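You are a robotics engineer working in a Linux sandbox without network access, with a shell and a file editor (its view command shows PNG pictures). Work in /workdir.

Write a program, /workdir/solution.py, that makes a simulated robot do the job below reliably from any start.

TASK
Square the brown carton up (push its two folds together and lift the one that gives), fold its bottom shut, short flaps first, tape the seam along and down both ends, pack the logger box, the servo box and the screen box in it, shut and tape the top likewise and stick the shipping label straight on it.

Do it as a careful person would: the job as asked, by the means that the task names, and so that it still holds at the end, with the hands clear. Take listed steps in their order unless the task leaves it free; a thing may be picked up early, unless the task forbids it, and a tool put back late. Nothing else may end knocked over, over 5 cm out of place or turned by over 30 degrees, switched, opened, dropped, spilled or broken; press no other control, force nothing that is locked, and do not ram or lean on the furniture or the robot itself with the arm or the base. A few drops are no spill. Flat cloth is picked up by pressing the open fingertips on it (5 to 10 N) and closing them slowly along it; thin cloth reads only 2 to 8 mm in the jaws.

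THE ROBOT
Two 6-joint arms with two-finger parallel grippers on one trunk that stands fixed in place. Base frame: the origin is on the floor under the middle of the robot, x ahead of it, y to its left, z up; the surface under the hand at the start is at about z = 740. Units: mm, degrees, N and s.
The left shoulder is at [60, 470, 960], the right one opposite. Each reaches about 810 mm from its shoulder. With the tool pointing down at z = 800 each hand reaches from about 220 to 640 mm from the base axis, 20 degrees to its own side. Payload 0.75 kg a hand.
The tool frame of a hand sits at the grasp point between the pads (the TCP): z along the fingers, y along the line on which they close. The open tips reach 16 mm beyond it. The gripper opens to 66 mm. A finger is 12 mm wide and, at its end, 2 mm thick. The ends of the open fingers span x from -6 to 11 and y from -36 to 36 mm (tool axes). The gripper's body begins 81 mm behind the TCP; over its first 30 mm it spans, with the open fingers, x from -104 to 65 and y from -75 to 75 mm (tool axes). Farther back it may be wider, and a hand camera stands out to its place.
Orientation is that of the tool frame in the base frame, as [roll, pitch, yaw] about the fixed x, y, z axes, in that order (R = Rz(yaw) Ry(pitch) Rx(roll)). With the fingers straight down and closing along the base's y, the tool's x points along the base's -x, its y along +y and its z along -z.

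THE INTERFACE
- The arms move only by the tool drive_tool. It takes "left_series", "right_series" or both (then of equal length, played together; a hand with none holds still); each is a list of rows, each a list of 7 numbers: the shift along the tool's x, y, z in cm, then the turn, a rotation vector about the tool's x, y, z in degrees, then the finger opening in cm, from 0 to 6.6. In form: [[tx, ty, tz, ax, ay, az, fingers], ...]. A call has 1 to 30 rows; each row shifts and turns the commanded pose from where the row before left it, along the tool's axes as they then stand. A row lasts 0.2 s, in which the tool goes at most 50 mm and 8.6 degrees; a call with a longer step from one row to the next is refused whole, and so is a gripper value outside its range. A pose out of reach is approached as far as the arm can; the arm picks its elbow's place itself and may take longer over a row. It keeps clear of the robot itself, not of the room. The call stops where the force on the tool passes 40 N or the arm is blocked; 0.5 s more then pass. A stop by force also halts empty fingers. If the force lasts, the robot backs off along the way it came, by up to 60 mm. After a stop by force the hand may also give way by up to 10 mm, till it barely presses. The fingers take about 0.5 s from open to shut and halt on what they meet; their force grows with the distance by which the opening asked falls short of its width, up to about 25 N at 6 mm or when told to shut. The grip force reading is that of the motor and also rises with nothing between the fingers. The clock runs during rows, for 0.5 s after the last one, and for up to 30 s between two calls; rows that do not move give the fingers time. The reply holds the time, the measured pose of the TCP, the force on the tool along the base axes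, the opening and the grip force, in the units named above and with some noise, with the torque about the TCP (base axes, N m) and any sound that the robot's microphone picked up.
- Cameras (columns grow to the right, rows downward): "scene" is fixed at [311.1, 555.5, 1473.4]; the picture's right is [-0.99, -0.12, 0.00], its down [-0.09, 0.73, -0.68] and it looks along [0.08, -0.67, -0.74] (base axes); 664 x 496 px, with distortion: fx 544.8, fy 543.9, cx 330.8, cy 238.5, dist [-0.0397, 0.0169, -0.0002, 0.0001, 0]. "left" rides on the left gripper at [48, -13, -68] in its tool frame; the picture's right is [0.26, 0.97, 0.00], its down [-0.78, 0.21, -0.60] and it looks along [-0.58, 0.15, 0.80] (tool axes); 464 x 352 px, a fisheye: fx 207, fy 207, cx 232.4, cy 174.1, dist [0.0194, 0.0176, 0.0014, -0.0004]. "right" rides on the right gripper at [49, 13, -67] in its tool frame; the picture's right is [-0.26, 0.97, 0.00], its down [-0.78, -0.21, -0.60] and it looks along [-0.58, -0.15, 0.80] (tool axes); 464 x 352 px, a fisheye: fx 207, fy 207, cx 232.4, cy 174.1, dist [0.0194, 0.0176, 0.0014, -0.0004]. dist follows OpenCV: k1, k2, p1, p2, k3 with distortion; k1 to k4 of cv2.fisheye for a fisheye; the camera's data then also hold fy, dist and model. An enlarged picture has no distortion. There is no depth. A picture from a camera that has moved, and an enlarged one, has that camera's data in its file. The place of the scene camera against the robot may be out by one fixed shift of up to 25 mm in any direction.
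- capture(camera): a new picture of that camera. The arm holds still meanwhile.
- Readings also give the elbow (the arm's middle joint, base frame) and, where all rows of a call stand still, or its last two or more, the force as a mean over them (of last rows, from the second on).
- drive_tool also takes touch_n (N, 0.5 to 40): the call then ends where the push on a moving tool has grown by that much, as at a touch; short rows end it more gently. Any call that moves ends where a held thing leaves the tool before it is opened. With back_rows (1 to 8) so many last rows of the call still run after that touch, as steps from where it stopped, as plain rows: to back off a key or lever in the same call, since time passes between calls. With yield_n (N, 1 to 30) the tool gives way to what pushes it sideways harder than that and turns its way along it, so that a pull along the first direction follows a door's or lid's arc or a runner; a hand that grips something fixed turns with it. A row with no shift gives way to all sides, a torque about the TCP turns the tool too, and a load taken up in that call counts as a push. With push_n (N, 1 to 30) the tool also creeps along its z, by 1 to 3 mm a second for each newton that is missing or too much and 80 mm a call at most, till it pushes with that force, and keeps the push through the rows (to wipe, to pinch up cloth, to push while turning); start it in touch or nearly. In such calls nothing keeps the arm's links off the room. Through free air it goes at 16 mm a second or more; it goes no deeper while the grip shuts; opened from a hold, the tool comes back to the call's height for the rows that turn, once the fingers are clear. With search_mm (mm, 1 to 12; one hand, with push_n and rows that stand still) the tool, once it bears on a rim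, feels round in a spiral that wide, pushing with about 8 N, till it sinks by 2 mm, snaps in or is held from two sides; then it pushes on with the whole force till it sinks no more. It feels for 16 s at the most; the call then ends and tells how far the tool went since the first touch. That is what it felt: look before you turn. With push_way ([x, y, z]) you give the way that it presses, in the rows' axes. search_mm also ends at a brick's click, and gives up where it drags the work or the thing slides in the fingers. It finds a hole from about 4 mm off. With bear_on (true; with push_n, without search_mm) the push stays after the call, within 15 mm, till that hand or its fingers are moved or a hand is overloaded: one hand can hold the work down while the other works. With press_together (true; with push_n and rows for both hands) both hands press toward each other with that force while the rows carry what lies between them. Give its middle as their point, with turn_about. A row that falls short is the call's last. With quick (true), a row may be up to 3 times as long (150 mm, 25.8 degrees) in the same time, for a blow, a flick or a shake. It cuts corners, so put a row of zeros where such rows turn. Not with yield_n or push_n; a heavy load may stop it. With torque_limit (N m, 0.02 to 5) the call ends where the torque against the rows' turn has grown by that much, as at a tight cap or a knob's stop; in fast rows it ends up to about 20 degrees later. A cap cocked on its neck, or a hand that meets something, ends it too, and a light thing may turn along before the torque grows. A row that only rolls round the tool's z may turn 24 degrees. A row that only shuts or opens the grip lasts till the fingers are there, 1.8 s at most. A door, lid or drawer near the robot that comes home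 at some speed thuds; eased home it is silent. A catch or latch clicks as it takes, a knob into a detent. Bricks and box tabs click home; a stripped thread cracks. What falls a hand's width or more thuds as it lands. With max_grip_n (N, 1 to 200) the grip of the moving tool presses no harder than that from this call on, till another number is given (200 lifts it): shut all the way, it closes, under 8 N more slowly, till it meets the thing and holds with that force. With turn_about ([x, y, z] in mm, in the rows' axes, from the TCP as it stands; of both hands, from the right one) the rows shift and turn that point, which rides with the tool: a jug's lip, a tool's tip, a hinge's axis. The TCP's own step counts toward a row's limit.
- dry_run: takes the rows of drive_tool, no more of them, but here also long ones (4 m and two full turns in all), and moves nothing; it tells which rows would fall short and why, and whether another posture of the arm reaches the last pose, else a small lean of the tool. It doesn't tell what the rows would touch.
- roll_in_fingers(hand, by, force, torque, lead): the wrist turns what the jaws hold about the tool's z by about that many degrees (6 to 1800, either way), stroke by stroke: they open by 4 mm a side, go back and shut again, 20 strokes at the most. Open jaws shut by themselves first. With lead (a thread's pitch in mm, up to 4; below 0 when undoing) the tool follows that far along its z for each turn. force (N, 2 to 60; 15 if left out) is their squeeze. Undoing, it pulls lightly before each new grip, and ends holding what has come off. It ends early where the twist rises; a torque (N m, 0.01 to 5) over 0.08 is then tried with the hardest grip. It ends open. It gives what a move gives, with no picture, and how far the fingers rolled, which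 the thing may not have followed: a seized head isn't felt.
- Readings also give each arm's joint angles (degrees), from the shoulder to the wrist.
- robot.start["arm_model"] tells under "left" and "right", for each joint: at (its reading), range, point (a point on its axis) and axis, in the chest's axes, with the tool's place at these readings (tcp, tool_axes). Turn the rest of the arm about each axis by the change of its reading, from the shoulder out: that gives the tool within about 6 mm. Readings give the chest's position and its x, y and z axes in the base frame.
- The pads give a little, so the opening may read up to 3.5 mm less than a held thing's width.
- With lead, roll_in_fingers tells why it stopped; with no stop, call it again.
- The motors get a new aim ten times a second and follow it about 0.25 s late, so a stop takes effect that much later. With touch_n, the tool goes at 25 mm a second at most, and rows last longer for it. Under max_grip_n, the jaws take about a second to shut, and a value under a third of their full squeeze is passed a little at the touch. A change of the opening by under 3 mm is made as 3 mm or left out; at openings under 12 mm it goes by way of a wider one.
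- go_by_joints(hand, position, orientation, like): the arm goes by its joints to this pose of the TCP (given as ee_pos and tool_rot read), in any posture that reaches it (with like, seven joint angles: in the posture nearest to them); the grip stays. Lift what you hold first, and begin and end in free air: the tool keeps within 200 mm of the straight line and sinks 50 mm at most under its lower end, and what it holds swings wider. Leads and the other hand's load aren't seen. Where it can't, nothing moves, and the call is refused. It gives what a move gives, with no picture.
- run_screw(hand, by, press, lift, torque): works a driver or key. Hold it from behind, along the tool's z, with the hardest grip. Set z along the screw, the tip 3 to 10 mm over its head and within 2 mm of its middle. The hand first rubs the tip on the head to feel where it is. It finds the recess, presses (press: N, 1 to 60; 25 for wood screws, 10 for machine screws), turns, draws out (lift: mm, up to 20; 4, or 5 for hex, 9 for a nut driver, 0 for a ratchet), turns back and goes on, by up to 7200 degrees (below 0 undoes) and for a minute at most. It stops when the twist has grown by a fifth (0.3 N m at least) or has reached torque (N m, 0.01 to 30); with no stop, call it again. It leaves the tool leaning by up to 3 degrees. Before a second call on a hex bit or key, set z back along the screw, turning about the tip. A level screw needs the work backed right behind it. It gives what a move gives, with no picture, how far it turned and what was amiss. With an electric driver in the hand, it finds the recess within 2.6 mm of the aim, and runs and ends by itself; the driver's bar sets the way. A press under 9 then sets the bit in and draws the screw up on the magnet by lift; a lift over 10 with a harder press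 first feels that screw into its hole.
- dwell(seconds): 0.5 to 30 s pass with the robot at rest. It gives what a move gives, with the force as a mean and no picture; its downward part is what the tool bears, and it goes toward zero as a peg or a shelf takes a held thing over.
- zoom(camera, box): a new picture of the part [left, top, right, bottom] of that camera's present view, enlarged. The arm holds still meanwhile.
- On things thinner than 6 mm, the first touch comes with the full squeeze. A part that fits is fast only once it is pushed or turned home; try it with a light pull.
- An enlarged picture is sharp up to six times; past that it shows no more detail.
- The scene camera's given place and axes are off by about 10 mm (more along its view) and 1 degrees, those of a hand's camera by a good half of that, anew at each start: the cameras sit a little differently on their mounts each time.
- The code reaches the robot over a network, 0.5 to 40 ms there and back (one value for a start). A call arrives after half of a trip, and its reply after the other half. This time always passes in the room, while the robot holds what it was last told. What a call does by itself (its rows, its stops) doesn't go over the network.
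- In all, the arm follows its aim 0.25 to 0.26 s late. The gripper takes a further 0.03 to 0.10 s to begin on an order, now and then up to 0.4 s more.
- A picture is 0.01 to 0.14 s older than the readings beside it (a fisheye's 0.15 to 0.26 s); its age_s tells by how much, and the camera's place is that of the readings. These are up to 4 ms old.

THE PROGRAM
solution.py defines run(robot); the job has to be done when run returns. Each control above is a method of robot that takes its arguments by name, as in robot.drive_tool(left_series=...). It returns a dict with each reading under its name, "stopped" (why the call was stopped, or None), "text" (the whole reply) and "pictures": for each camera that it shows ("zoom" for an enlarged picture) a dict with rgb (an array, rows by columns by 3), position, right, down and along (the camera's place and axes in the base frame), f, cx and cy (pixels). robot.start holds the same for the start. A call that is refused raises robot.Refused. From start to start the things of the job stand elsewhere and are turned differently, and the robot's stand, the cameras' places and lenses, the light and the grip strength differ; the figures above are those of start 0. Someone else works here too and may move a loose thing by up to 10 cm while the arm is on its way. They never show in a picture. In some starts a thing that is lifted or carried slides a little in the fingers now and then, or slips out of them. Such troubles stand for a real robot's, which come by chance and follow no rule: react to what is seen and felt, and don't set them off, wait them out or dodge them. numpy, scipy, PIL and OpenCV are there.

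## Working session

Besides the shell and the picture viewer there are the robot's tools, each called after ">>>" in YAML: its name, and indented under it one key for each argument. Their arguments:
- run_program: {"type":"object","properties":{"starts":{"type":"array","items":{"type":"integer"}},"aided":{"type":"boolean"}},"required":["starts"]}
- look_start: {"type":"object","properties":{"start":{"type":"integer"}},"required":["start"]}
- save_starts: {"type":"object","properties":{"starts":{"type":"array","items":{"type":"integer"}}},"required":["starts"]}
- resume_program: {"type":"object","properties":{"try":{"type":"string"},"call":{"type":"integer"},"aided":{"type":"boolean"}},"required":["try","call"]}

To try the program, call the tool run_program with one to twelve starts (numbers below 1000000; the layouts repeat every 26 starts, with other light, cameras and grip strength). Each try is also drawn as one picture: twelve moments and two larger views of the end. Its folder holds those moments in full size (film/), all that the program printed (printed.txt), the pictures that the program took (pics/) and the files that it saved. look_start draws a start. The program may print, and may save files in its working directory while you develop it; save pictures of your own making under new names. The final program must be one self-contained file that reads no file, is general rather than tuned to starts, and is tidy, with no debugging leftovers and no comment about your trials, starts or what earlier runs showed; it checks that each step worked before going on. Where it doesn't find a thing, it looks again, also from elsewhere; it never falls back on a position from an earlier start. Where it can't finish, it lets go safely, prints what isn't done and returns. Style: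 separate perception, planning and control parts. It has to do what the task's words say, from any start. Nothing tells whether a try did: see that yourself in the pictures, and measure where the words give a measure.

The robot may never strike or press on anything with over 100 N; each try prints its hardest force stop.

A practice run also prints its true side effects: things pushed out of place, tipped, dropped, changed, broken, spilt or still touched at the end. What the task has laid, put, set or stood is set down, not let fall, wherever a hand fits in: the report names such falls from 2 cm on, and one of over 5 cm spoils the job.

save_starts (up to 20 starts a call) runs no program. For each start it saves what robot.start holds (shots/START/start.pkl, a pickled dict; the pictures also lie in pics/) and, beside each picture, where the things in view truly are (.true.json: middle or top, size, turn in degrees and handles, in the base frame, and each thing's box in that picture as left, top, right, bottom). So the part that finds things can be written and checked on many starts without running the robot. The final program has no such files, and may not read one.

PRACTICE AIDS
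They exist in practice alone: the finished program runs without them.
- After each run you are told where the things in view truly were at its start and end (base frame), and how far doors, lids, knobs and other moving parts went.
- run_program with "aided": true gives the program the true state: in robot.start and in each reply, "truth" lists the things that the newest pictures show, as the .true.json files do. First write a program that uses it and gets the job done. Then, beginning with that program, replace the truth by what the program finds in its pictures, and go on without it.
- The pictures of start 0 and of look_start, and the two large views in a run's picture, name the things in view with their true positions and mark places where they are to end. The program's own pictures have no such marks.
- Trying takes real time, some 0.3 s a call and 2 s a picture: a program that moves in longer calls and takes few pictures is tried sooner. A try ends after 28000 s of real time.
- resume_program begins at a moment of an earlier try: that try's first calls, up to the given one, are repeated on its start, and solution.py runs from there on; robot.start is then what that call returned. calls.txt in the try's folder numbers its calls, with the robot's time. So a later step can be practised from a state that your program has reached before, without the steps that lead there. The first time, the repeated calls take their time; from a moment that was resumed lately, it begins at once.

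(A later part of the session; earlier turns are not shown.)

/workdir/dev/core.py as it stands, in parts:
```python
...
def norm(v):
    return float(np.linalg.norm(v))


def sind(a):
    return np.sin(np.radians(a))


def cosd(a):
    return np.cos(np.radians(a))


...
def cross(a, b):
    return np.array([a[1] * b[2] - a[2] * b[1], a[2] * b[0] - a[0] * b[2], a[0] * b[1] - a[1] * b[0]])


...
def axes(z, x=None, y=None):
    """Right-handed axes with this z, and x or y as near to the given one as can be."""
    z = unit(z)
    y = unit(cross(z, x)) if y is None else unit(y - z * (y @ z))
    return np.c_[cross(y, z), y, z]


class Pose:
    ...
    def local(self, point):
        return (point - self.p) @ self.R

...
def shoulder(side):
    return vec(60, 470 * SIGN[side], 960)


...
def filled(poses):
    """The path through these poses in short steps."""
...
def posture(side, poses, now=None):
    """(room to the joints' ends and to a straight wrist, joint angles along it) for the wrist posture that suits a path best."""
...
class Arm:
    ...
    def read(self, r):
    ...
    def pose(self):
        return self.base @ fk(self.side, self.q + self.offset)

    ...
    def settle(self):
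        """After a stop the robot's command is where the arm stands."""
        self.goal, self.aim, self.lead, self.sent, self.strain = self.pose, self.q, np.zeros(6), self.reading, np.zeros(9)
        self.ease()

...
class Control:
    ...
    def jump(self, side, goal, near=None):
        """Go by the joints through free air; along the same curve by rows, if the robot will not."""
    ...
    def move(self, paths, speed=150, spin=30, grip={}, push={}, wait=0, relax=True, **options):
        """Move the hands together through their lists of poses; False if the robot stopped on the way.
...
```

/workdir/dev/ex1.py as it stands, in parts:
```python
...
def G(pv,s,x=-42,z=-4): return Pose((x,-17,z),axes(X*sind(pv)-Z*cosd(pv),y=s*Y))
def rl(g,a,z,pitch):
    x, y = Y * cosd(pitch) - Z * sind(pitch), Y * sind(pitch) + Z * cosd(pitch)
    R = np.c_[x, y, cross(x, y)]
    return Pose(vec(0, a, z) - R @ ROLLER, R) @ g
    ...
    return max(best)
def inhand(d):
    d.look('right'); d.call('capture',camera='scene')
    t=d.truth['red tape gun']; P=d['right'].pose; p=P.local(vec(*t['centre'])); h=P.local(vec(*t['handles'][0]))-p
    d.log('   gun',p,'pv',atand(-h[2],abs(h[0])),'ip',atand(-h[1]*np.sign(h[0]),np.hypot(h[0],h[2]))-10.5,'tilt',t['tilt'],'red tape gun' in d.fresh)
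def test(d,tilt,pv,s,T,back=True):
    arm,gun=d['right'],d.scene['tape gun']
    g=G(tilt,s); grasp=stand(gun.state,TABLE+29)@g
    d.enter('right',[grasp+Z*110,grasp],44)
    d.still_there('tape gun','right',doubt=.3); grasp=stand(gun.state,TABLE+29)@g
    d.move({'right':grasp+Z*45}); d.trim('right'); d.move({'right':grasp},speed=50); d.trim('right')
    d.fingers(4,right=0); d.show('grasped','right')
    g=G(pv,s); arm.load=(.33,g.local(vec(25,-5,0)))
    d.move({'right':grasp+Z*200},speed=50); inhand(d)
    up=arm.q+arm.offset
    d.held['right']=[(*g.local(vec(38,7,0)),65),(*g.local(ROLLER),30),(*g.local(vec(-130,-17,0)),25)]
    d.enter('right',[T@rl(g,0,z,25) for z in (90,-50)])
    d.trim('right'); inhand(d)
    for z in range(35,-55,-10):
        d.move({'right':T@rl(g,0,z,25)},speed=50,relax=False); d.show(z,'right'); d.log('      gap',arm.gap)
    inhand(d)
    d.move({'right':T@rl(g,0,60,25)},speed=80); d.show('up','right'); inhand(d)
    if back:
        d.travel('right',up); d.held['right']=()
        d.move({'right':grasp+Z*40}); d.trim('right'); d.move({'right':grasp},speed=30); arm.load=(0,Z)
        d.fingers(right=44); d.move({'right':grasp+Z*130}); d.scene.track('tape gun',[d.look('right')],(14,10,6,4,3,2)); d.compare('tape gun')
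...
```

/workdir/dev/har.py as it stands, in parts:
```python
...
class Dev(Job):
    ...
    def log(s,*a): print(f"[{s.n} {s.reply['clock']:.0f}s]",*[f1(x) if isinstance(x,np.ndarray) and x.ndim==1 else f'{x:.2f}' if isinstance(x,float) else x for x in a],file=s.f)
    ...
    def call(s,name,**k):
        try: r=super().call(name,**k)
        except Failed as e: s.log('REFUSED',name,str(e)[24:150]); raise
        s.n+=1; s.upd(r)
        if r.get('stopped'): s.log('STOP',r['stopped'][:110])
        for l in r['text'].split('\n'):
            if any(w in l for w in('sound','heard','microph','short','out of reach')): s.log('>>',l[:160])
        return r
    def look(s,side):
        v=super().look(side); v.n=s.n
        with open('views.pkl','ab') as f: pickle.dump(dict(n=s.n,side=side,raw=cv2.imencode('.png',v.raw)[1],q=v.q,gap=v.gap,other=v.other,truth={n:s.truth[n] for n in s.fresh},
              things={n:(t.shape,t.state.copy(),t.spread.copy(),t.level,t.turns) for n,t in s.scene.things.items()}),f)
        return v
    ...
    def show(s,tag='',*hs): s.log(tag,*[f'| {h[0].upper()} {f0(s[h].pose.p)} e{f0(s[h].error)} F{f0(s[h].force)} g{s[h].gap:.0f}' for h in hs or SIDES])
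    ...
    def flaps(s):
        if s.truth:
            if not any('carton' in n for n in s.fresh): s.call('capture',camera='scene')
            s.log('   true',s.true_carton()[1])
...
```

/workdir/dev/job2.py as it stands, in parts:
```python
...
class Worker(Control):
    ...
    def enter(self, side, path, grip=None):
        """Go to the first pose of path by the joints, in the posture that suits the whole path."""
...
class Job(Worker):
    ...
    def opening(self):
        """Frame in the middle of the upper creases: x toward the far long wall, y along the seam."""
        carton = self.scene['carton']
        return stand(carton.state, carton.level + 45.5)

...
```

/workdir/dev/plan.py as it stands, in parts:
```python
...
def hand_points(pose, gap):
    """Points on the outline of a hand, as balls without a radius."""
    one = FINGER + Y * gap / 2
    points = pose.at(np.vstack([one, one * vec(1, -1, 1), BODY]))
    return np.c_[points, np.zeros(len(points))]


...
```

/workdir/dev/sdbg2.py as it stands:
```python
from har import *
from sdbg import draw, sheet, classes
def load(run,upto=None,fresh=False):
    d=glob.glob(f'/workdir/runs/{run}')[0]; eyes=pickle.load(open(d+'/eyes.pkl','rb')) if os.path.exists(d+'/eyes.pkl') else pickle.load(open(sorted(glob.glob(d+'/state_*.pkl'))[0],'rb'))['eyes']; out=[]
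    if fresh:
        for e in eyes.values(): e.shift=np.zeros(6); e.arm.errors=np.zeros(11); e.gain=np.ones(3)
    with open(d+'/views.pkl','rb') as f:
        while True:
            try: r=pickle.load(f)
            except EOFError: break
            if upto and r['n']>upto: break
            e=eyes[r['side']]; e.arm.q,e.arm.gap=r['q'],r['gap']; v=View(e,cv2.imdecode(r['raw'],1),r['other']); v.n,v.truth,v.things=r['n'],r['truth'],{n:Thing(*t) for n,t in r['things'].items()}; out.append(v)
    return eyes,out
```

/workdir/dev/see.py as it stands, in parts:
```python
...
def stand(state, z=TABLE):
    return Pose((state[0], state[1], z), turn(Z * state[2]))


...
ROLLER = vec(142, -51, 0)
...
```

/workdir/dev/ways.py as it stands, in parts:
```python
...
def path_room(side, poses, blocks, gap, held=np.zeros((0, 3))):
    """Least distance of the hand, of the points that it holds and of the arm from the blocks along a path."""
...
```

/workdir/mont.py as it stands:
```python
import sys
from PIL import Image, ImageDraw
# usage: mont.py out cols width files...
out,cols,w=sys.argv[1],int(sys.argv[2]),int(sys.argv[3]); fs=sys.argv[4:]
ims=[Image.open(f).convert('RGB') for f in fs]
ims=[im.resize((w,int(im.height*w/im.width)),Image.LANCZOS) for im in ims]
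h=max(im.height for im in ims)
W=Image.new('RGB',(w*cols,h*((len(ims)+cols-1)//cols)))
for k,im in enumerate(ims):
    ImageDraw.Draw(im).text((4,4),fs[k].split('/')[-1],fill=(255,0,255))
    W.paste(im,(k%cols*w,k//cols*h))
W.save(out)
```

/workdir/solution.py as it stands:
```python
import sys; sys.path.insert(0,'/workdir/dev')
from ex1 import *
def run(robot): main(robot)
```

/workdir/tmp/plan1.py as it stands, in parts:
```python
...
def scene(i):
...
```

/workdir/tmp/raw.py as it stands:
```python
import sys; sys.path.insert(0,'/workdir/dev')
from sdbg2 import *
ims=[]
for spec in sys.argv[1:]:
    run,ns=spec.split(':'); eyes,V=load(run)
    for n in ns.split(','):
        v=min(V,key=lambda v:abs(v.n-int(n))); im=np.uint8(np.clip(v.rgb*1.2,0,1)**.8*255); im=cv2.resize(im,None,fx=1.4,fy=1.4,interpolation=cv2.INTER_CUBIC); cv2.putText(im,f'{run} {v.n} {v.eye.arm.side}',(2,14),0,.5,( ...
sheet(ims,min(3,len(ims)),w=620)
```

```bash
cd /workdir; cut -c1-200 runs/108_start39/log.txt
```

```text
[341 491s] resumed /workdir/runs/106_start39/key_6.pkl 0.07
[342 493s] (np.float64(5.452417282798706), 640, -410, -60)
[342 493s] enter right 44 [-33.9 11.9 121.1 -129.7 -46.2 73.3]
[347 507s]   see tape gun [461.1 -547.2 36.0] share 0.75 err [1.1 2.8 1.0] z769 t0
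[352 515s] grasped | R [437 -586 765] e[0 -0 0 0 0 0] F[2 1 1] g22
[356 521s]    gun [-32.1 18.3 22.0] pv 39.49 ip -0.16 tilt 3 True
[356 521s] enter right 29 [-25.7 36.5 88.8 66.2 96.1 -19.4]
[357 524s] REFUSED go_by_joints : it found no way there; nothing moved
[366 536s]    gun [-31.9 17.5 22.9] pv 39.05 ip -0.43 tilt 89 True
[367 538s] 35 | R [506 -483 884] e[0 0 0 -0 -0 -0] F[-8 2 -0] g22
[367 538s]       gap 22.00
[368 539s] 25 | R [506 -483 874] e[0 0 0 -0 0 -0] F[-10 6 2] g22
[368 539s]       gap 22.00
[369 540s] 15 | R [506 -483 865] e[0 0 1 -0 -0 0] F[-10 5 2] g22
[369 540s]       gap 22.00
[370 540s] 5 | R [506 -483 856] e[0 -0 3 -0 -1 0] F[-10 6 3] g22
[370 540s]       gap 22.00
[371 541s] -5 | R [508 -483 849] e[2 -0 6 -0 -4 1] F[-10 4 5] g22
[371 541s]       gap 22.00
[372 542s] -15 | R [509 -483 840] e[3 -0 7 0 -4 1] F[-10 5 7] g22
[372 542s]       gap 22.30
[373 543s] -25 | R [509 -484 831] e[3 -1 8 0 -5 1] F[-10 4 7] g23
[373 543s]       gap 23.00
[374 543s] -35 | R [509 -484 821] e[3 -1 8 0 -5 1] F[-10 3 8] g24
[374 543s]       gap 24.10
[375 544s] -45 | R [508 -483 811] e[2 -1 8 0 -6 1] F[-8 4 8] g25
[375 544s]       gap 25.20
[378 545s]    gun [-28.9 25.4 18.7] pv 36.76 ip 11.33 tilt 82 True
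[379 548s] up | R [505 -483 907] e[-1 -0 -1 0 -0 0] F[-1 -0 -7] g22
[382 549s]    gun [-33.6 18.0 23.6] pv 39.96 ip 0.86 tilt 91 True
[383 551s] Traceback (most recent call last):
  File "/workdir/dev/ex1.py", line 48, in main
    test(d,36,39,1,T); test(d,44,55,-1,T,False)
    ~~~~^^^^^^^^^^^^^
  File "/workdir/dev/ex1.py", line 40, in test
    d.travel('right',up); d.held['right']=()
    ~~~~~~~~^^^^^^^^^^^^
  File "/workdir/dev/job2.py", line 30, in travel
    if all(self.jump(side, fk(side, q), q) for a, b in zip(vias, vias[1:]) for q in hops(side, a, b)):
       ~~~^^^^^^^^^^^^^^^^^^^^^^^^^^^^^^^^^^^^^^^^^^^^^^^^^^^^^^^^^^^^^^^^^^^^^^^^^^^^^^^^^^^^^^^^^^^
  File "/workdir/dev/job2.py", line 30, in <genexpr>
    if all(self.jump(side, fk(side, q), q) for a, b in zip(vias, vias[1:]) for q in hops(side, a, b)):
           ~~~~~~~~~^^^^^^^^^^^^^^^^^^^^^^
  File "/workdir/dev/core.py", line 287, in jump
    raise Failed(f'the {side} hand cannot reach {goal.p.round()}')
core.Failed: the right hand cannot reach [ 207. -463. 1511.]
```

```bash
cd /workdir; python - <<'E'
p='dev/ex1.py'; s=open(p).read()
s=s.replace("test(d,36,39,1,T); test(d,44,55,-1,T,False)","test(d,44,55,-1,T,False)")
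s=s.replace("d.show(z,'right'); d.log('      gap',arm.gap)","d.log(z,'e',arm.error,'F',arm.force,'M*10',arm.moment@arm.pose.R*10,'dq',arm.q-ik('right',arm.sent,arm.q,None),'gap',arm.gap)")
s=s.replace("""    inhand(d)
    d.move({'right':T@rl(g,0,60,25)}""","""    inhand(d)
    d.move({'right':T@rl(g,0,60,25)}""")
s=s.replace("    d.held['right']=[(*g.local(vec(38,7,0)),65),(*g.local(ROLLER),30),(*g.local(vec(-130,-17,0)),25)]\n    d.enter('right',[T@rl(g,0,z,25) for z in (90,-50)])\n",
 "    d.move({'right':[T@rl(g,0,z,25) for z in (170,60)]})\n")
open(p,'w').write(s)
import sys; sys.path.insert(0,'/workdir/dev')
from ex1 import *
d=Dev.__new__(Dev); d.__dict__.update(pickle.load(open('runs/106_start39/state_6.pkl','rb')))
gun=d.scene['tape gun']; g=G(44,-1); grasp=stand(gun.state,TABLE+29)@g; T=stand((640,-410,-60)); g=G(55,-1)
r,q=posture('right',[grasp+Z*110,grasp]); print(r,q[0])
r,q=posture('right',[grasp,grasp+Z*200]+[T@rl(g,0,z,25) for z in (170,60,-45)],q[-1]); print(r,np.array(q)[::3])
E
```

```text
52.50985382741622 [-37.4  13.6 123.3  62.   49.3  60.4]
5.439031832442014 [[-37.4  32.1 123.6  79.3  42.9  35.6]
 [-37.4  12.1 122.9  60.6  50.2  62.5]
 [-35.3   4.6 113.   49.7  63.6  92.4]
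 [-31.   11.8 102.7  53.1  76.8 128.3]
 [-27.6  17.4  98.6  65.   83.7 158.6]
 [-26.4  26.  103.   71.6  80.4 156.8]
 [-26.4  40.5 103.1  74.5  76.2 142.5]]
```

>>> resume_program:
  try: "106_start39"
  call: 341
  aided: true

```text
start 39: the program ran to its end; ended at 539 s after 36 calls; force stops 0; side effects: parcel gun is still touched; picture: runs/109_start39/film.png
truly, at the start (base frame, mm): brown carton middle [400.0, -186.0, 742.0], turned -104.0 degrees; logger box middle [416.0, 98.0, 760.0], turned 150.0 degrees; brown carton inside top [361.0, -176.0, 818.0], turned -104.0 degrees; servo box middle [609.0, 55.0, 757.0], turned -127.0 degrees; screen box middle [640.0, -103.0, 755.0], turned -38.0 degrees; shipping label middle [611.0, -282.0, 815.0], turned -85.0 degrees; brown carton back wall middle [362.0, -331.0, 751.0], turned to 178.0 degrees (shut 90.0, open 0.0); brown carton back top flap middle [444.0, -352.0, 751.0], turned to 0.0 degrees (shut 90.0, open 0.0); brown carton left bottom flap middle [331.0, -132.0, 748.0], turned to 0.0 degrees (shut 90.0, open 0.0); brown carton back bottom flap middle [281.0, -310.0, 751.0], turned to 0.0 degrees (shut 90.0, open 0.0); brown carton left wall middle [409.0, -152.0, 748.0], turned to 2.0 degrees (shut 90.0, open 0.0); brown carton front bottom flap middle [319.0, -165.0, 742.0], turned to 0.0 degrees (shut 90.0, open 0.0); brown carton front top flap middle [481.0, -207.0, 742.0], turned to 0.0 degrees (shut 90.0, open 0.0); brown carton left top flap middle [486.0, -172.0, 748.0], turned to 0.0 degrees (shut 90.0, open 0.0); label feeder middle [637.0, -280.0, 777.0], turned -85.0 degrees; red tape gun middle [460.0, -550.0, 769.0], turned 35.0 degrees
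truly, at the end (base frame, mm): brown carton middle [283.0, -96.0, 861.0], turned -139.0 degrees; screen box middle [488.0, -353.0, 755.0], turned 12.0 degrees; shipping label middle [611.0, -282.0, 815.0], turned -85.0 degrees; red tape gun middle [552.0, -467.0, 905.0], turned 25.0 degrees; label feeder middle [637.0, -280.0, 777.0], turned -85.0 degrees; brown carton back bottom flap middle [388.0, -207.0, 945.0], turned to 0.4 degrees (shut 90.0, open 0.0); brown carton back wall middle [389.0, -207.0, 861.0], turned to 87.7 degrees (shut 90.0, open 0.0); brown carton back top flap middle [388.0, -207.0, 778.0], turned to 1.1 degrees (shut 90.0, open 0.0); brown carton right bottom flap middle [279.0, -199.0, 904.0], turned to 88.6 degrees (shut 90.0, open 0.0); brown carton right wall middle [252.0, -225.0, 861.0], turned to 92.3 degrees (shut 90.0, open 0.0); brown carton right top flap middle [252.0, -225.0, 782.0], turned to -0.0 degrees (shut 90.0, open 0.0); brown carton left bottom flap middle [392.0, -104.0, 907.0], turned to 84.8 degrees (shut 90.0, open 0.0); brown carton left wall middle [420.0, -78.0, 861.0], turned to 92.3 degrees (shut 90.0, open 0.0); yellow cloth middle [626.0, 293.0, 762.0], its own corners [[720.0, 302.0, 741.0], [681.0, 240.0, 741.0], [572.0, 251.0, 741.0], [592.0, 388.0, 749.0]], 22% lying open; brown carton front bottom flap middle [302.0, -118.0, 932.0], turned to 48.9 degrees (shut 90.0, open 0.0); brown carton left top flap middle [420.0, -78.0, 782.0], turned to 0.0 degrees (shut 90.0, open 0.0)
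truly, parts that move: brown carton back wall turns from 90 (shut) to 0 (open) degrees: 178 at the start, 87.7 to 178 on the way, 87.7 at the end; brown carton back top flap turns from 90 (shut) to 0 (open) degrees: 0 at the start, 0 to 1.1 on the way, 1.1 at the end; brown carton left bottom flap turns from 90 (shut) to 0 (open) degrees: 0 at the start, 0 to 84.8 on the way, 84.8 at the end; brown carton back bottom flap turns from 90 (shut) to 0 (open) degrees: 0 at the start, 0 to 0.4 on the way, 0.4 at the end; brown carton left wall turns from 90 (shut) to 0 (open) degrees: 2 at the start, 2 to 92.3 on the way, 92.3 at the end; brown carton front bottom flap turns from 90 (shut) to 0 (open) degrees: 0 at the start, 0 to 48.9 on the way, 48.9 at the end; brown carton front top flap turns from 90 (shut) to 0 (open) degrees: 0 at the start, 0 to 1.8 on the way, 1.8 at the end; brown carton left top flap turns from 90 (shut) to 0 (open) degrees: 0 at the start, 0 to 0 on the way, 0 at the end
```

```bash
cd /workdir; cut -c1-200 runs/109_start39/log.txt; python tmp/raw.py 109_start39:347,355,360,371,375
```

```text
[341 491s] resumed /workdir/runs/106_start39/key_6.pkl 0.07
[342 493s] (np.float64(5.452417282798706), 640, -410, -60)
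[342 493s] enter right 53 [-37.4 13.6 123.3 62.0 49.3 60.4]
[346 504s]   see tape gun [459.8 -549.2 36.3] share 0.57 err [-0.2 0.8 1.3] z769 t0
[352 514s] grasped | R [436 -588 767] e[-0 -0 2 0 -0 0] F[-2 3 0] g22
[356 520s]    gun [27.5 -17.3 31.8] pv 53.88 ip -0.22 tilt 10 True
[361 527s]    gun [26.5 -17.7 32.0] pv 53.62 ip -0.24 tilt 89 True
[362 528s] 35 e [-0.3 0.2 -1.8 0.2 0.5 -0.3] F [-0.9 -1.0 0.0] M*10 [-2.2 -3.0 1.5] dq [0.1 0.4 0.3 -0.9 -0.5 1.3] gap 22.00
[363 529s] 25 e [-1.3 1.2 -3.3 0.3 0.3 0.1] F [-8.7 3.3 1.3] M*10 [-2.2 -2.4 1.7] dq [0.1 0.7 0.9 -0.9 -0.3 0.8] gap 22.00
[364 530s] 15 e [0.5 0.1 -1.2 0.3 0.3 0.1] F [-8.9 3.3 1.4] M*10 [-2.1 -3.1 1.5] dq [0.1 0.7 0.7 -1.0 -0.1 1.4] gap 22.00
[365 530s] 5 e [2.4 -0.3 3.3 0.0 -1.2 0.4] F [-8.2 4.4 4.4] M*10 [2.1 -3.9 -1.0] dq [0.1 0.2 0.5 -0.7 0.1 0.4] gap 22.00
[366 531s] -5 e [3.6 -0.3 6.3 -0.1 -2.6 0.5] F [-8.0 3.1 5.5] M*10 [5.3 -3.1 -2.5] dq [0.1 0.0 0.5 -0.3 0.3 -0.9] gap 22.00
[367 532s] -15 e [4.8 -0.7 6.4 -0.1 -3.2 0.6] F [-8.3 3.5 6.4] M*10 [7.3 -2.1 -4.2] dq [0.1 0.2 0.3 0.0 0.5 -1.5] gap 22.70
[368 532s] -25 e [6.4 -1.2 9.5 -0.3 -4.6 0.8] F [-7.8 3.2 8.5] M*10 [8.8 -1.9 -5.6] dq [0.1 -0.0 0.2 0.3 0.7 -2.6] gap 23.00
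[369 533s] -35 e [7.1 -1.2 11.8 -0.5 -5.7 1.1] F [-7.7 3.8 9.8] M*10 [11.2 -1.5 -7.4] dq [0.1 -0.2 0.1 0.5 0.9 -3.6] gap 24.10
[370 534s] -45 e [5.9 -0.4 10.2 -0.6 -5.8 1.5] F [-7.4 4.1 9.2] M*10 [11.0 -2.7 -7.8] dq [0.2 -0.0 0.1 0.2 1.0 -4.0] gap 26.30
[373 535s]    gun [25.3 -26.1 28.7] pv 50.91 ip 10.71 tilt 72 True
[374 538s] up | R [506 -483 908] e[-0 -0 -0 1 0 0] F[1 -1 -7] g22
[377 538s]    gun [33.6 -17.6 31.2] pv 50.50 ip -0.08 tilt 89 TrueTraceback (most recent call last):
  File "/workdir/tmp/raw.py", line 5, in <module>
    run,ns=spec.split(':'); eyes,V=load(run)
                                   ~~~~^^^^^
  File "/workdir/dev/sdbg2.py", line 4, in load
    d=glob.glob(f'/workdir/runs/{run}')[0]; eyes=pickle.load(open(d+'/eyes.pkl','rb')) if os.path.exists(d+'/eyes.pkl') else pickle.load(open(sorted(glob.glob(d+'/state_*.pkl'))[0],'rb'))['eyes']; out=[]
                                                                                                                                              ~~~~~~~~~~~~~~~~~~~~~~~~~~~~~~~~~~~^^^
IndexError: list index out of range
```

View /workdir/tmp/m.png

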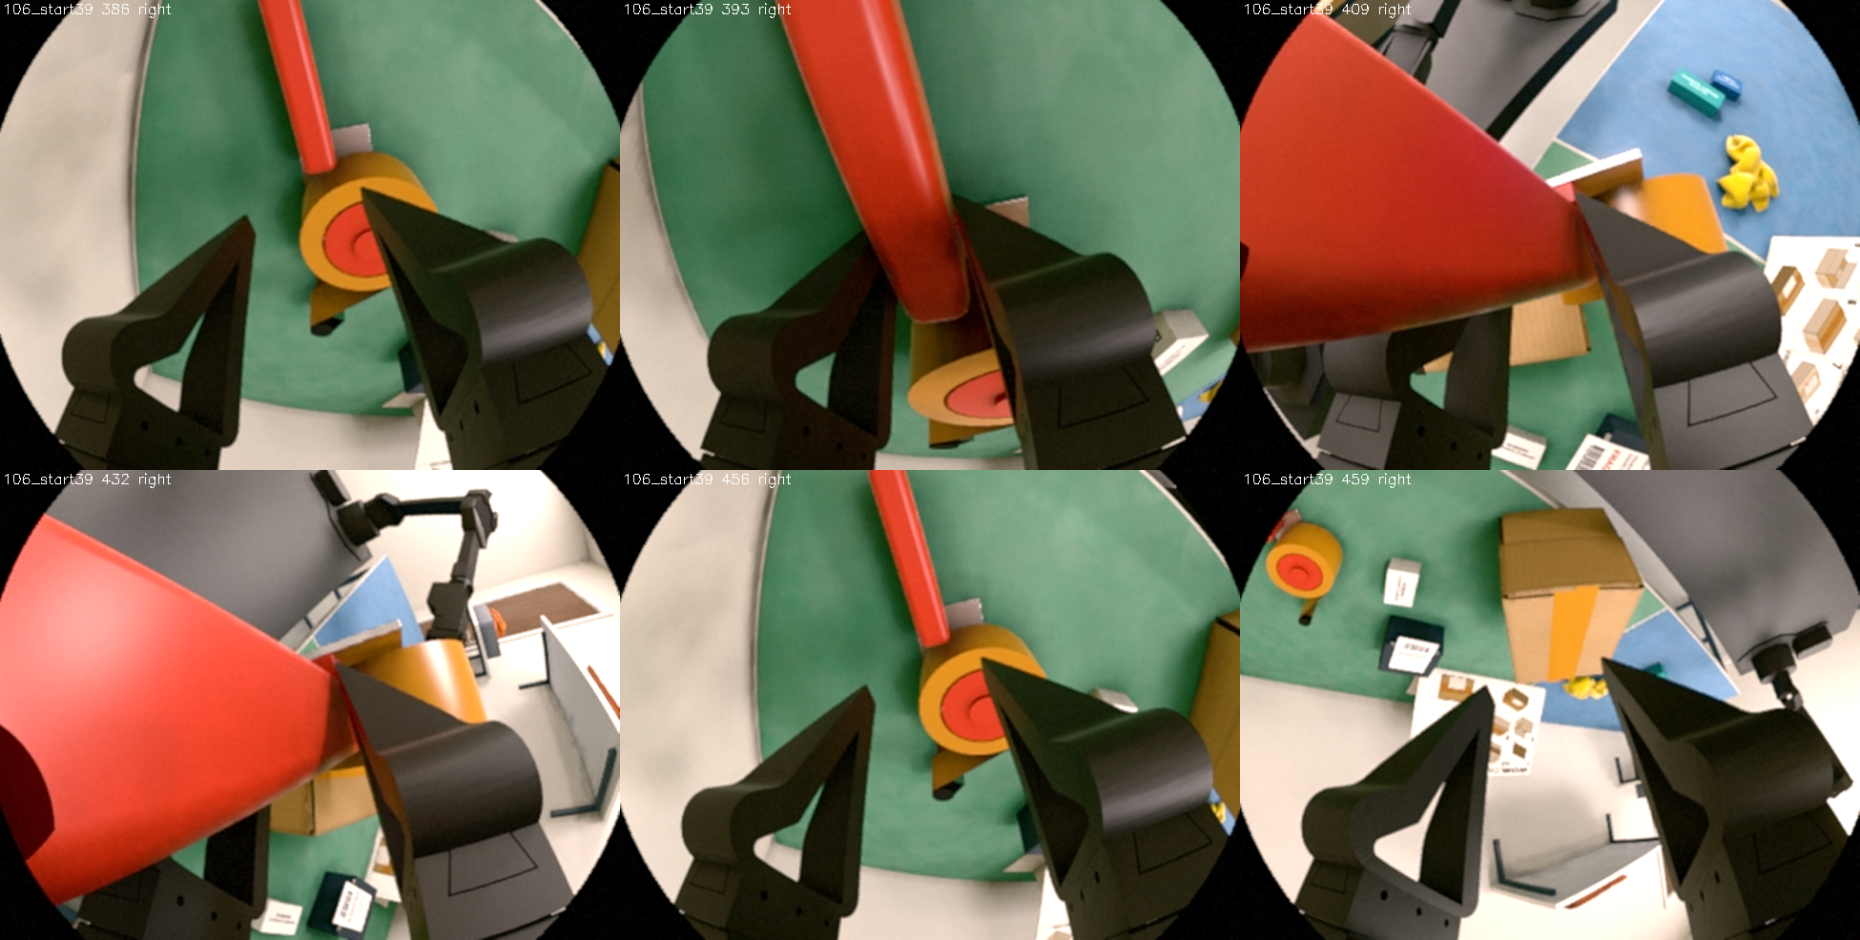

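```bash
cd /workdir; cp runs/106_start39/eyes.pkl runs/109_start39/; python tmp/raw.py 109_start39:347,355,372
cat > tmp/b6.py <<'E'
import sys; sys.path.insert(0,'/workdir/dev')
from ways import *
from scipy.optimize import minimize
np.set_printoptions(precision=0,suppress=True,linewidth=200)
def G(pv,s,x=-42,z=-4): return Pose((x,-17,z),axes(X*sind(pv)-Z*cosd(pv),y=s*Y))
def rl(g,a,z,pitch):
    x, y = Y * cosd(pitch) - Z * sind(pitch), Y * sind(pitch) + Z * cosd(pitch)
    R = np.c_[x, y, cross(x, y)]
    return Pose(vec(0, a, z) - R @ ROLLER, R) @ g
def ev(g,x,y,yaw,z,full=False):
    top=stand((x,y,yaw),z); st=[(136,-46,79),(115,-46,82),(115,0,80),(95,13,78),(-132,8,76),(-133,-7,36),(-115,-45,34),(-115,-45,46),(-145,-44,48)]
    P=[top@rl(g,*s) for s in st]
    if any(ik('right',p,None,None) is None for p in P): return -99
    r,q=posture('right',P)
    if r<0: return r
    q=np.array(q); F=filled(P)
    trunk=min(norm(pose.at(20, y, -127) - vec(58, -488, 914)) for y in (43, -43) for pose in F) - 194
    body=min(np.linalg.norm(hand_points(p,22)[:,:3]-shoulder('right'),axis=1).min() for p in F)
    if full: return r,trunk,body,path_room('right',P[5:],ROOM,22),q.min(0),q.max(0)
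    return min(r,body-90)
if __name__=='__main__':
  g=G(54,-1)
  for z in (906,833):
    for yaw in (-20,-30,-60,-65,-70,-75,-80,-90,-100,-110):
        b=max((ev(g,x,y,yaw,z),x,y) for x in range(270,440,10) for y in range(-240,40,15))
        print(z,yaw,round(b[0]),b[1:],*([np.round(v) for v in ev(g,*b[1:],yaw,z,True)] if b[0]>0 else []),flush=True)
E
time python tmp/b6.py
```

```text
906 -20 -7 (270, -135)
906 -30 -7 (320, -165)
906 -60 24 (270, -30) 24.0 39.0 166.0 126.0 [ 48. -34.  35. -91.  22. -76.] [117.  39. 152.  32.  87.  45.]
906 -65 31 (270, -30) 31.0 65.0 194.0 126.0 [ 47. -28.  43. -88.  29. -74.] [120.  35. 146.  31.  81.  48.]
906 -70 39 (270, -15) 39.0 106.0 238.0 126.0 [ 48. -20.  43. -86.  34. -69.] [119.  34. 138.  29.  78.  49.]
906 -75 45 (270, -15) 45.0 135.0 270.0 126.0 [ 48. -15.  50. -82.  40. -66.] [120.  31. 131.  28.  74.  49.]
906 -80 48 (270, 0) 48.0 179.0 317.0 126.0 [ 49.  -8.  51. -79.  45. -60.] [118.  30. 121.  25.  71.  47.]
906 -90 52 (270, 15) 52.0 254.0 388.0 126.0 [ 50.   2.  57. -72.  52. -49.] [116.  26. 102.  20.  67.  43.]
906 -100 53 (310, 0) 53.0 289.0 417.0 126.0 [ 46.   6.  60. -69.  54. -43.] [110.  24.  92.  17.  72.  40.]
906 -110 53 (390, -45) 53.0 294.0 423.0 126.0 [ 36.   8.  58. -69.  55. -42.] [100.  25.  91.  16.  72.  39.]
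833 -20 5 (300, -165) 5.0 14.0 96.0 79.0 [ -26.  -15.   57. -149.  -98.  -45.] [  44.   37.  145. -139.  -88.   62.]
833 -30 5 (350, -210) 5.0 11.0 96.0 75.0 [ -35.  -15.   56. -148.  -98.  -45.] [  34.   37.  145. -139.  -88.   63.]
833 -60 4 (270, -45) 4.0 6.0 127.0 53.0 [  47.  -30.   60. -117.   17.  -87.] [119.  35. 161.  35.  71.  80.]
833 -65 24 (270, 30) 24.0 106.0 228.0 53.0 [  51.  -10.   35. -113.   19.  -72.] [113.  49. 141.  30.  75.  75.]
833 -70 31 (270, 30) 31.0 135.0 261.0 53.0 [  51.   -6.   44. -103.   24.  -69.] [115.  44. 134.  29.  69.  70.]
833 -75 37 (270, 30) 37.0 165.0 296.0 53.0 [ 51.  -2.  51. -95.  29. -66.] [116.  40. 127.  28.  65.  66.]
833 -80 42 (270, 30) 42.0 196.0 328.0 53.0 [ 51.   1.  57. -89.  33. -62.] [116.  36. 119.  26.  60.  61.]
833 -90 48 (270, 30) 48.0 254.0 388.0 53.0 [ 51.   7.  67. -78.  40. -52.] [115.  30. 104.  22.  62.  53.]
833 -100 53 (290, 30) 53.0 299.0 436.0 53.0 [ 50.  13.  71. -71.  42. -41.] [111.  37.  89.  16.  70.  46.]
833 -110 54 (380, 30) 54.0 346.0 483.0 53.0 [ 43.  22.  57. -69.  47. -35.] [99. 45. 74. 12. 72. 38.]
real	0m36.311s
user	0m35.518s
sys	0m0.080s
```

View /workdir/tmp/m.png

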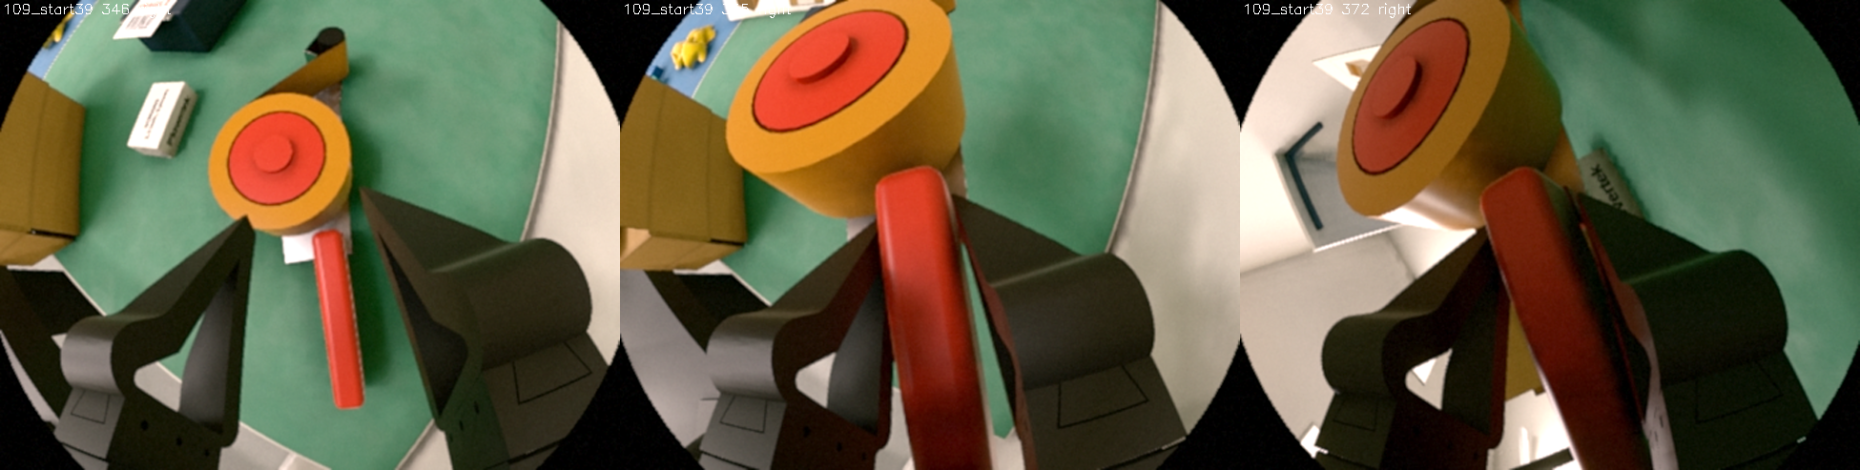

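```bash
cd /workdir; python mont.py tmp/m.png 3 620 runs/109_start39/film/11*.png runs/106_start27/film/06*.png runs/106_start47/film/11*.png; ls runs/109_start39/film runs/106_start47/film | head -40
```

```text
runs/106_start47/film:
00_0s.png
01_24s.png
02_48s.png
03_83s.png
04_106s.png
05_132s.png
06_167s.png
07_208s.png
08_258s.png
09_339s.png
10_431s.png
11_529s.png

runs/109_start39/film:
00_491s.png
01_519s.png
02_519s.png
03_520s.png
04_520s.png
05_527s.png
06_527s.png
07_535s.png
08_535s.png
09_539s.png
10_539s.png
11_539s.png
```

View /workdir/tmp/m.png

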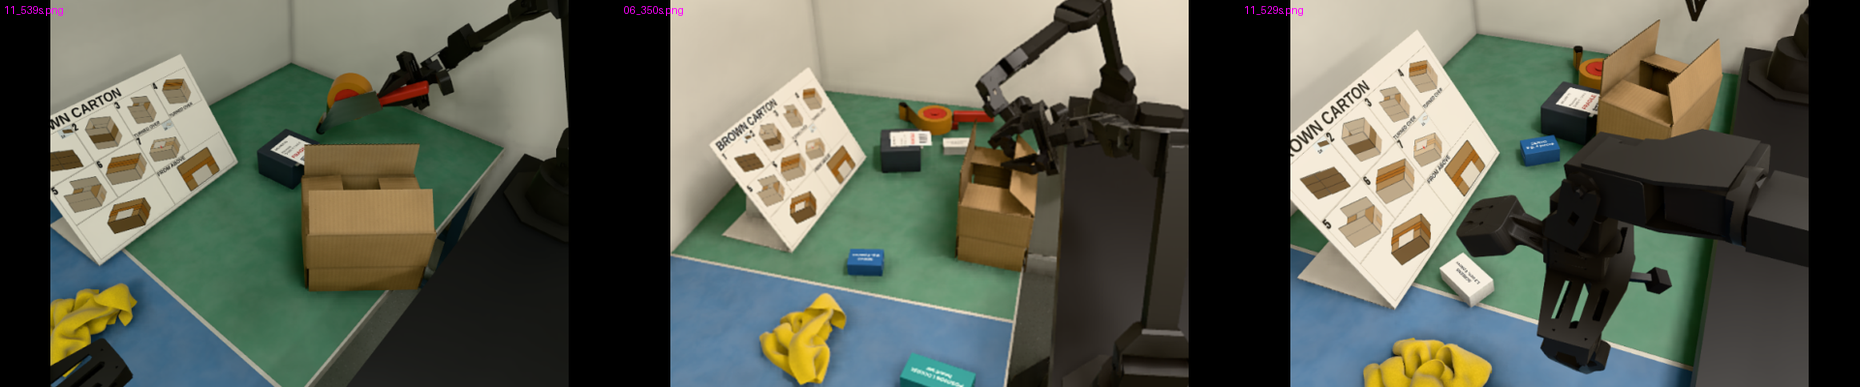

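```bash
cd /workdir; sed -n 352,366p runs/106_start27/calls.txt | cut -c1-200; cat > dev/ex2.py <<'E'
from har import *
def main(robot):
    d=Dev(robot)
    try:
        d.log(robot.start['text'][:900])
        for a in d.arms.values(): a.settle()
        d.show('now'); top=d.opening(); d.log('tip',top.local(d['left'].pose.at(0,-35,16)),top.local(d['left'].pose.at(0,35,16)))
        d.look('left'); d.flaps()
        d.call('zoom',camera='left',box=[130,90,330,240])
        p=d.call('capture',camera='scene')['pictures']['scene']
        q=np.c_[p['right'],p['down'],p['along']].T@(top.p-p['position']); u,v=q[:2]/q[2]*p['f']+(p['cx'],p['cy'])
        d.call('zoom',camera='scene',box=[int(u-100),int(v-90),int(u+100),int(v+60)])
    except Exception: d.log(traceback.format_exc())
E
sed -i 's/ex1/ex2/' solution.py
```

```text
352 494.7 s capture
353 495.7 s drive_tool
354 498.6 s drive_tool
355 499.6 s dwell
356 499.7 s capture
357 499.7 s capture
358 501.3 s drive_tool
359 503.0 s drive_tool
360 504.1 s drive_tool
361 506.6 s drive_tool
362 507.6 s drive_tool
363 511.9 s drive_tool
364 512.9 s dwell
365 512.9 s capture
366 513.0 s capture
```

>>> resume_program:
  try: "106_start27"
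  call: 359
  aided: true

```text
start 27: the program ran to its end; ended at 504 s after 5 calls; force stops 0; side effects: boxed screen broken; parcel back bottom is still touched; parcel gun is still touched; picture: runs/110_start27/film.png
truly, at the start (base frame, mm): brown carton middle [347.0, -39.0, 742.0], turned -81.0 degrees; logger box middle [364.0, 184.0, 760.0], turned -50.0 degrees; brown carton inside top [308.0, -45.0, 818.0], turned -81.0 degrees; servo box middle [584.0, 179.0, 757.0], turned -78.0 degrees; screen box middle [569.0, -72.0, 755.0], turned -10.0 degrees; shipping label middle [604.0, -261.0, 815.0], turned -72.0 degrees; brown carton back bottom flap middle [288.0, -200.0, 751.0], turned to 0.0 degrees (shut 90.0, open 0.0); brown carton back wall middle [371.0, -187.0, 751.0], turned to 178.0 degrees (shut 90.0, open 0.0); brown carton back top flap middle [454.0, -174.0, 751.0], turned to 0.0 degrees (shut 90.0, open 0.0); brown carton front bottom flap middle [265.0, -52.0, 742.0], turned to 0.0 degrees (shut 90.0, open 0.0); brown carton left wall middle [342.0, -4.0, 748.0], turned to 2.0 degrees (shut 90.0, open 0.0); brown carton left bottom flap middle [263.0, -17.0, 748.0], turned to 0.0 degrees (shut 90.0, open 0.0); brown carton left top flap middle [421.0, 8.0, 748.0], turned to 0.0 degrees (shut 90.0, open 0.0); brown carton front top flap middle [430.0, -26.0, 742.0], turned to 0.0 degrees (shut 90.0, open 0.0); label feeder middle [628.0, -254.0, 777.0], turned -72.0 degrees
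truly, at the end (base frame, mm): brown carton middle [283.0, -90.0, 862.0], turned -139.0 degrees; logger box middle [362.0, 429.0, 760.0], turned -97.0 degrees; brown carton inside top [334.0, -148.0, 903.0], turned -139.0 degrees; servo box middle [584.0, 179.0, 757.0], turned -78.0 degrees; screen box middle [487.0, -347.0, 755.0], turned 16.0 degrees; shipping label middle [604.0, -261.0, 815.0], turned -72.0 degrees; brown carton back bottom flap middle [354.0, -181.0, 909.0], turned to 90.3 degrees (shut 90.0, open 0.0); brown carton right bottom flap middle [277.0, -199.0, 905.0], turned to 90.0 degrees (shut 90.0, open 0.0); red tape gun middle [383.0, -119.0, 1070.0], turned 13.0 degrees; brown carton front bottom flap middle [308.0, -118.0, 908.0], turned to 90.0 degrees (shut 90.0, open 0.0); brown carton back wall middle [380.0, -210.0, 864.0], turned to 92.6 degrees (shut 90.0, open 0.0); brown carton right wall middle [247.0, -224.0, 864.0], turned to 87.4 degrees (shut 90.0, open 0.0); brown carton left bottom flap middle [386.0, -100.0, 904.0], turned to 90.0 degrees (shut 90.0, open 0.0); brown carton left wall middle [416.0, -77.0, 862.0], turned to 87.4 degrees (shut 90.0, open 0.0); brown carton front top flap middle [284.0, -92.0, 778.0], turned to 1.7 degrees (shut 90.0, open 0.0); brown carton left top flap middle [416.0, -78.0, 783.0], turned to 0.9 degrees (shut 90.0, open 0.0)
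truly, parts that move: brown carton back bottom flap turns from 90 (shut) to 0 (open) degrees: 0 at the start, -1.9 to 90.3 on the way, 90.3 at the end; brown carton back wall turns from 90 (shut) to 0 (open) degrees: 178 at the start, 45 to 178 on the way, 92.6 at the end; brown carton back top flap turns from 90 (shut) to 0 (open) degrees: 0 at the start, -0.6 to 8 on the way, 1.5 at the end; brown carton front bottom flap turns from 90 (shut) to 0 (open) degrees: 0 at the start, 0 to 90.3 on the way, 90 at the end; brown carton left wall turns from 90 (shut) to 0 (open) degrees: 2 at the start, 2 to 135 on the way, 87.4 at the end; brown carton left bottom flap turns from 90 (shut) to 0 (open) degrees: 0 at the start, 0 to 94 on the way, 90 at the end; brown carton left top flap turns from 90 (shut) to 0 (open) degrees: 0 at the start, 0 to 0.9 on the way, 0.9 at the end; brown carton front top flap turns from 90 (shut) to 0 (open) degrees: 0 at the start, -3.7 to 6.4 on the way, 1.7 at the end
```

```bash
cd /workdir; cut -c1-260 runs/110_start27/log.txt | head -30; ls runs/110_start27/pics | tail; python mont.py tmp/m.png 2 800 $(ls runs/110_start27/pics/*zoom*.png | tail -2)
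```

```text
[345 503s] resumed /workdir/runs/106_start27/key_gun345.pkl 74.18
[345 503s] clock: 503.0
left_ee_pos: [337.0, -197.8, 945.6]
left_tool_rot: [117.8, 1.7, 43.3]
left_contact_force: [3.8, -15.4, -11.1]
left_moment: [0.05, 0.0, 0.04]
left_finger_gap: 66.1
left_grasp_force: 0.9
left_joint angles: [73.7, 49.9, 0.0, 53.4, -55.0, 28.3, -23.7]
left_elbow: [135.1, 213.0, 1107.9]
right_ee_pos: [360.5, -130.5, 1121.5]
right_tool_rot: [163.9, -51.7, 142.0]
right_contact_force: [9.1, 5.2, 7.3]
right_moment: [0.01, 0.19, 0.25]
right_finger_gap: 21.8
right_grasp_force: 33.4
right_joint angles: [27.8, 15.0, 0.0, 73.8, 53.5, 93.9, 76.2]
right_elbow: [180.0, -407.0, 1233.8]
left joints allow a turn about the tool's z of: [150.0, -200.0]
chest position: [-0.0, -0.1, 960.1]
chest axes: [[1.0, 0.0, 0.0], [0.0, 1.0, 0.0], [0.0, 0.0, 1.0]]
[345 503s] now | L [329 -206 950] e[0 0 0 0 0 0] F[4 -15 -11] g66 | R [363 -130 1116] e[0 0 0 0 0 0] F[9 5 7] g22
[345 503s] tip [33.0 -39.7 5.2] [64.1 -40.9 67.9]
[347 504s]    true c[331.4 -150.2 862.7] fw[285 -92 862] u-138.9/0.01 vz-1.00 th87.4 bot 90 - 90 90 top 2 - 2 1
406_left.json
406_left.png
407_zoom.json
407_zoom.png
408_scene.json
408_scene.png
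409_zoom.json
409_zoom.png
```

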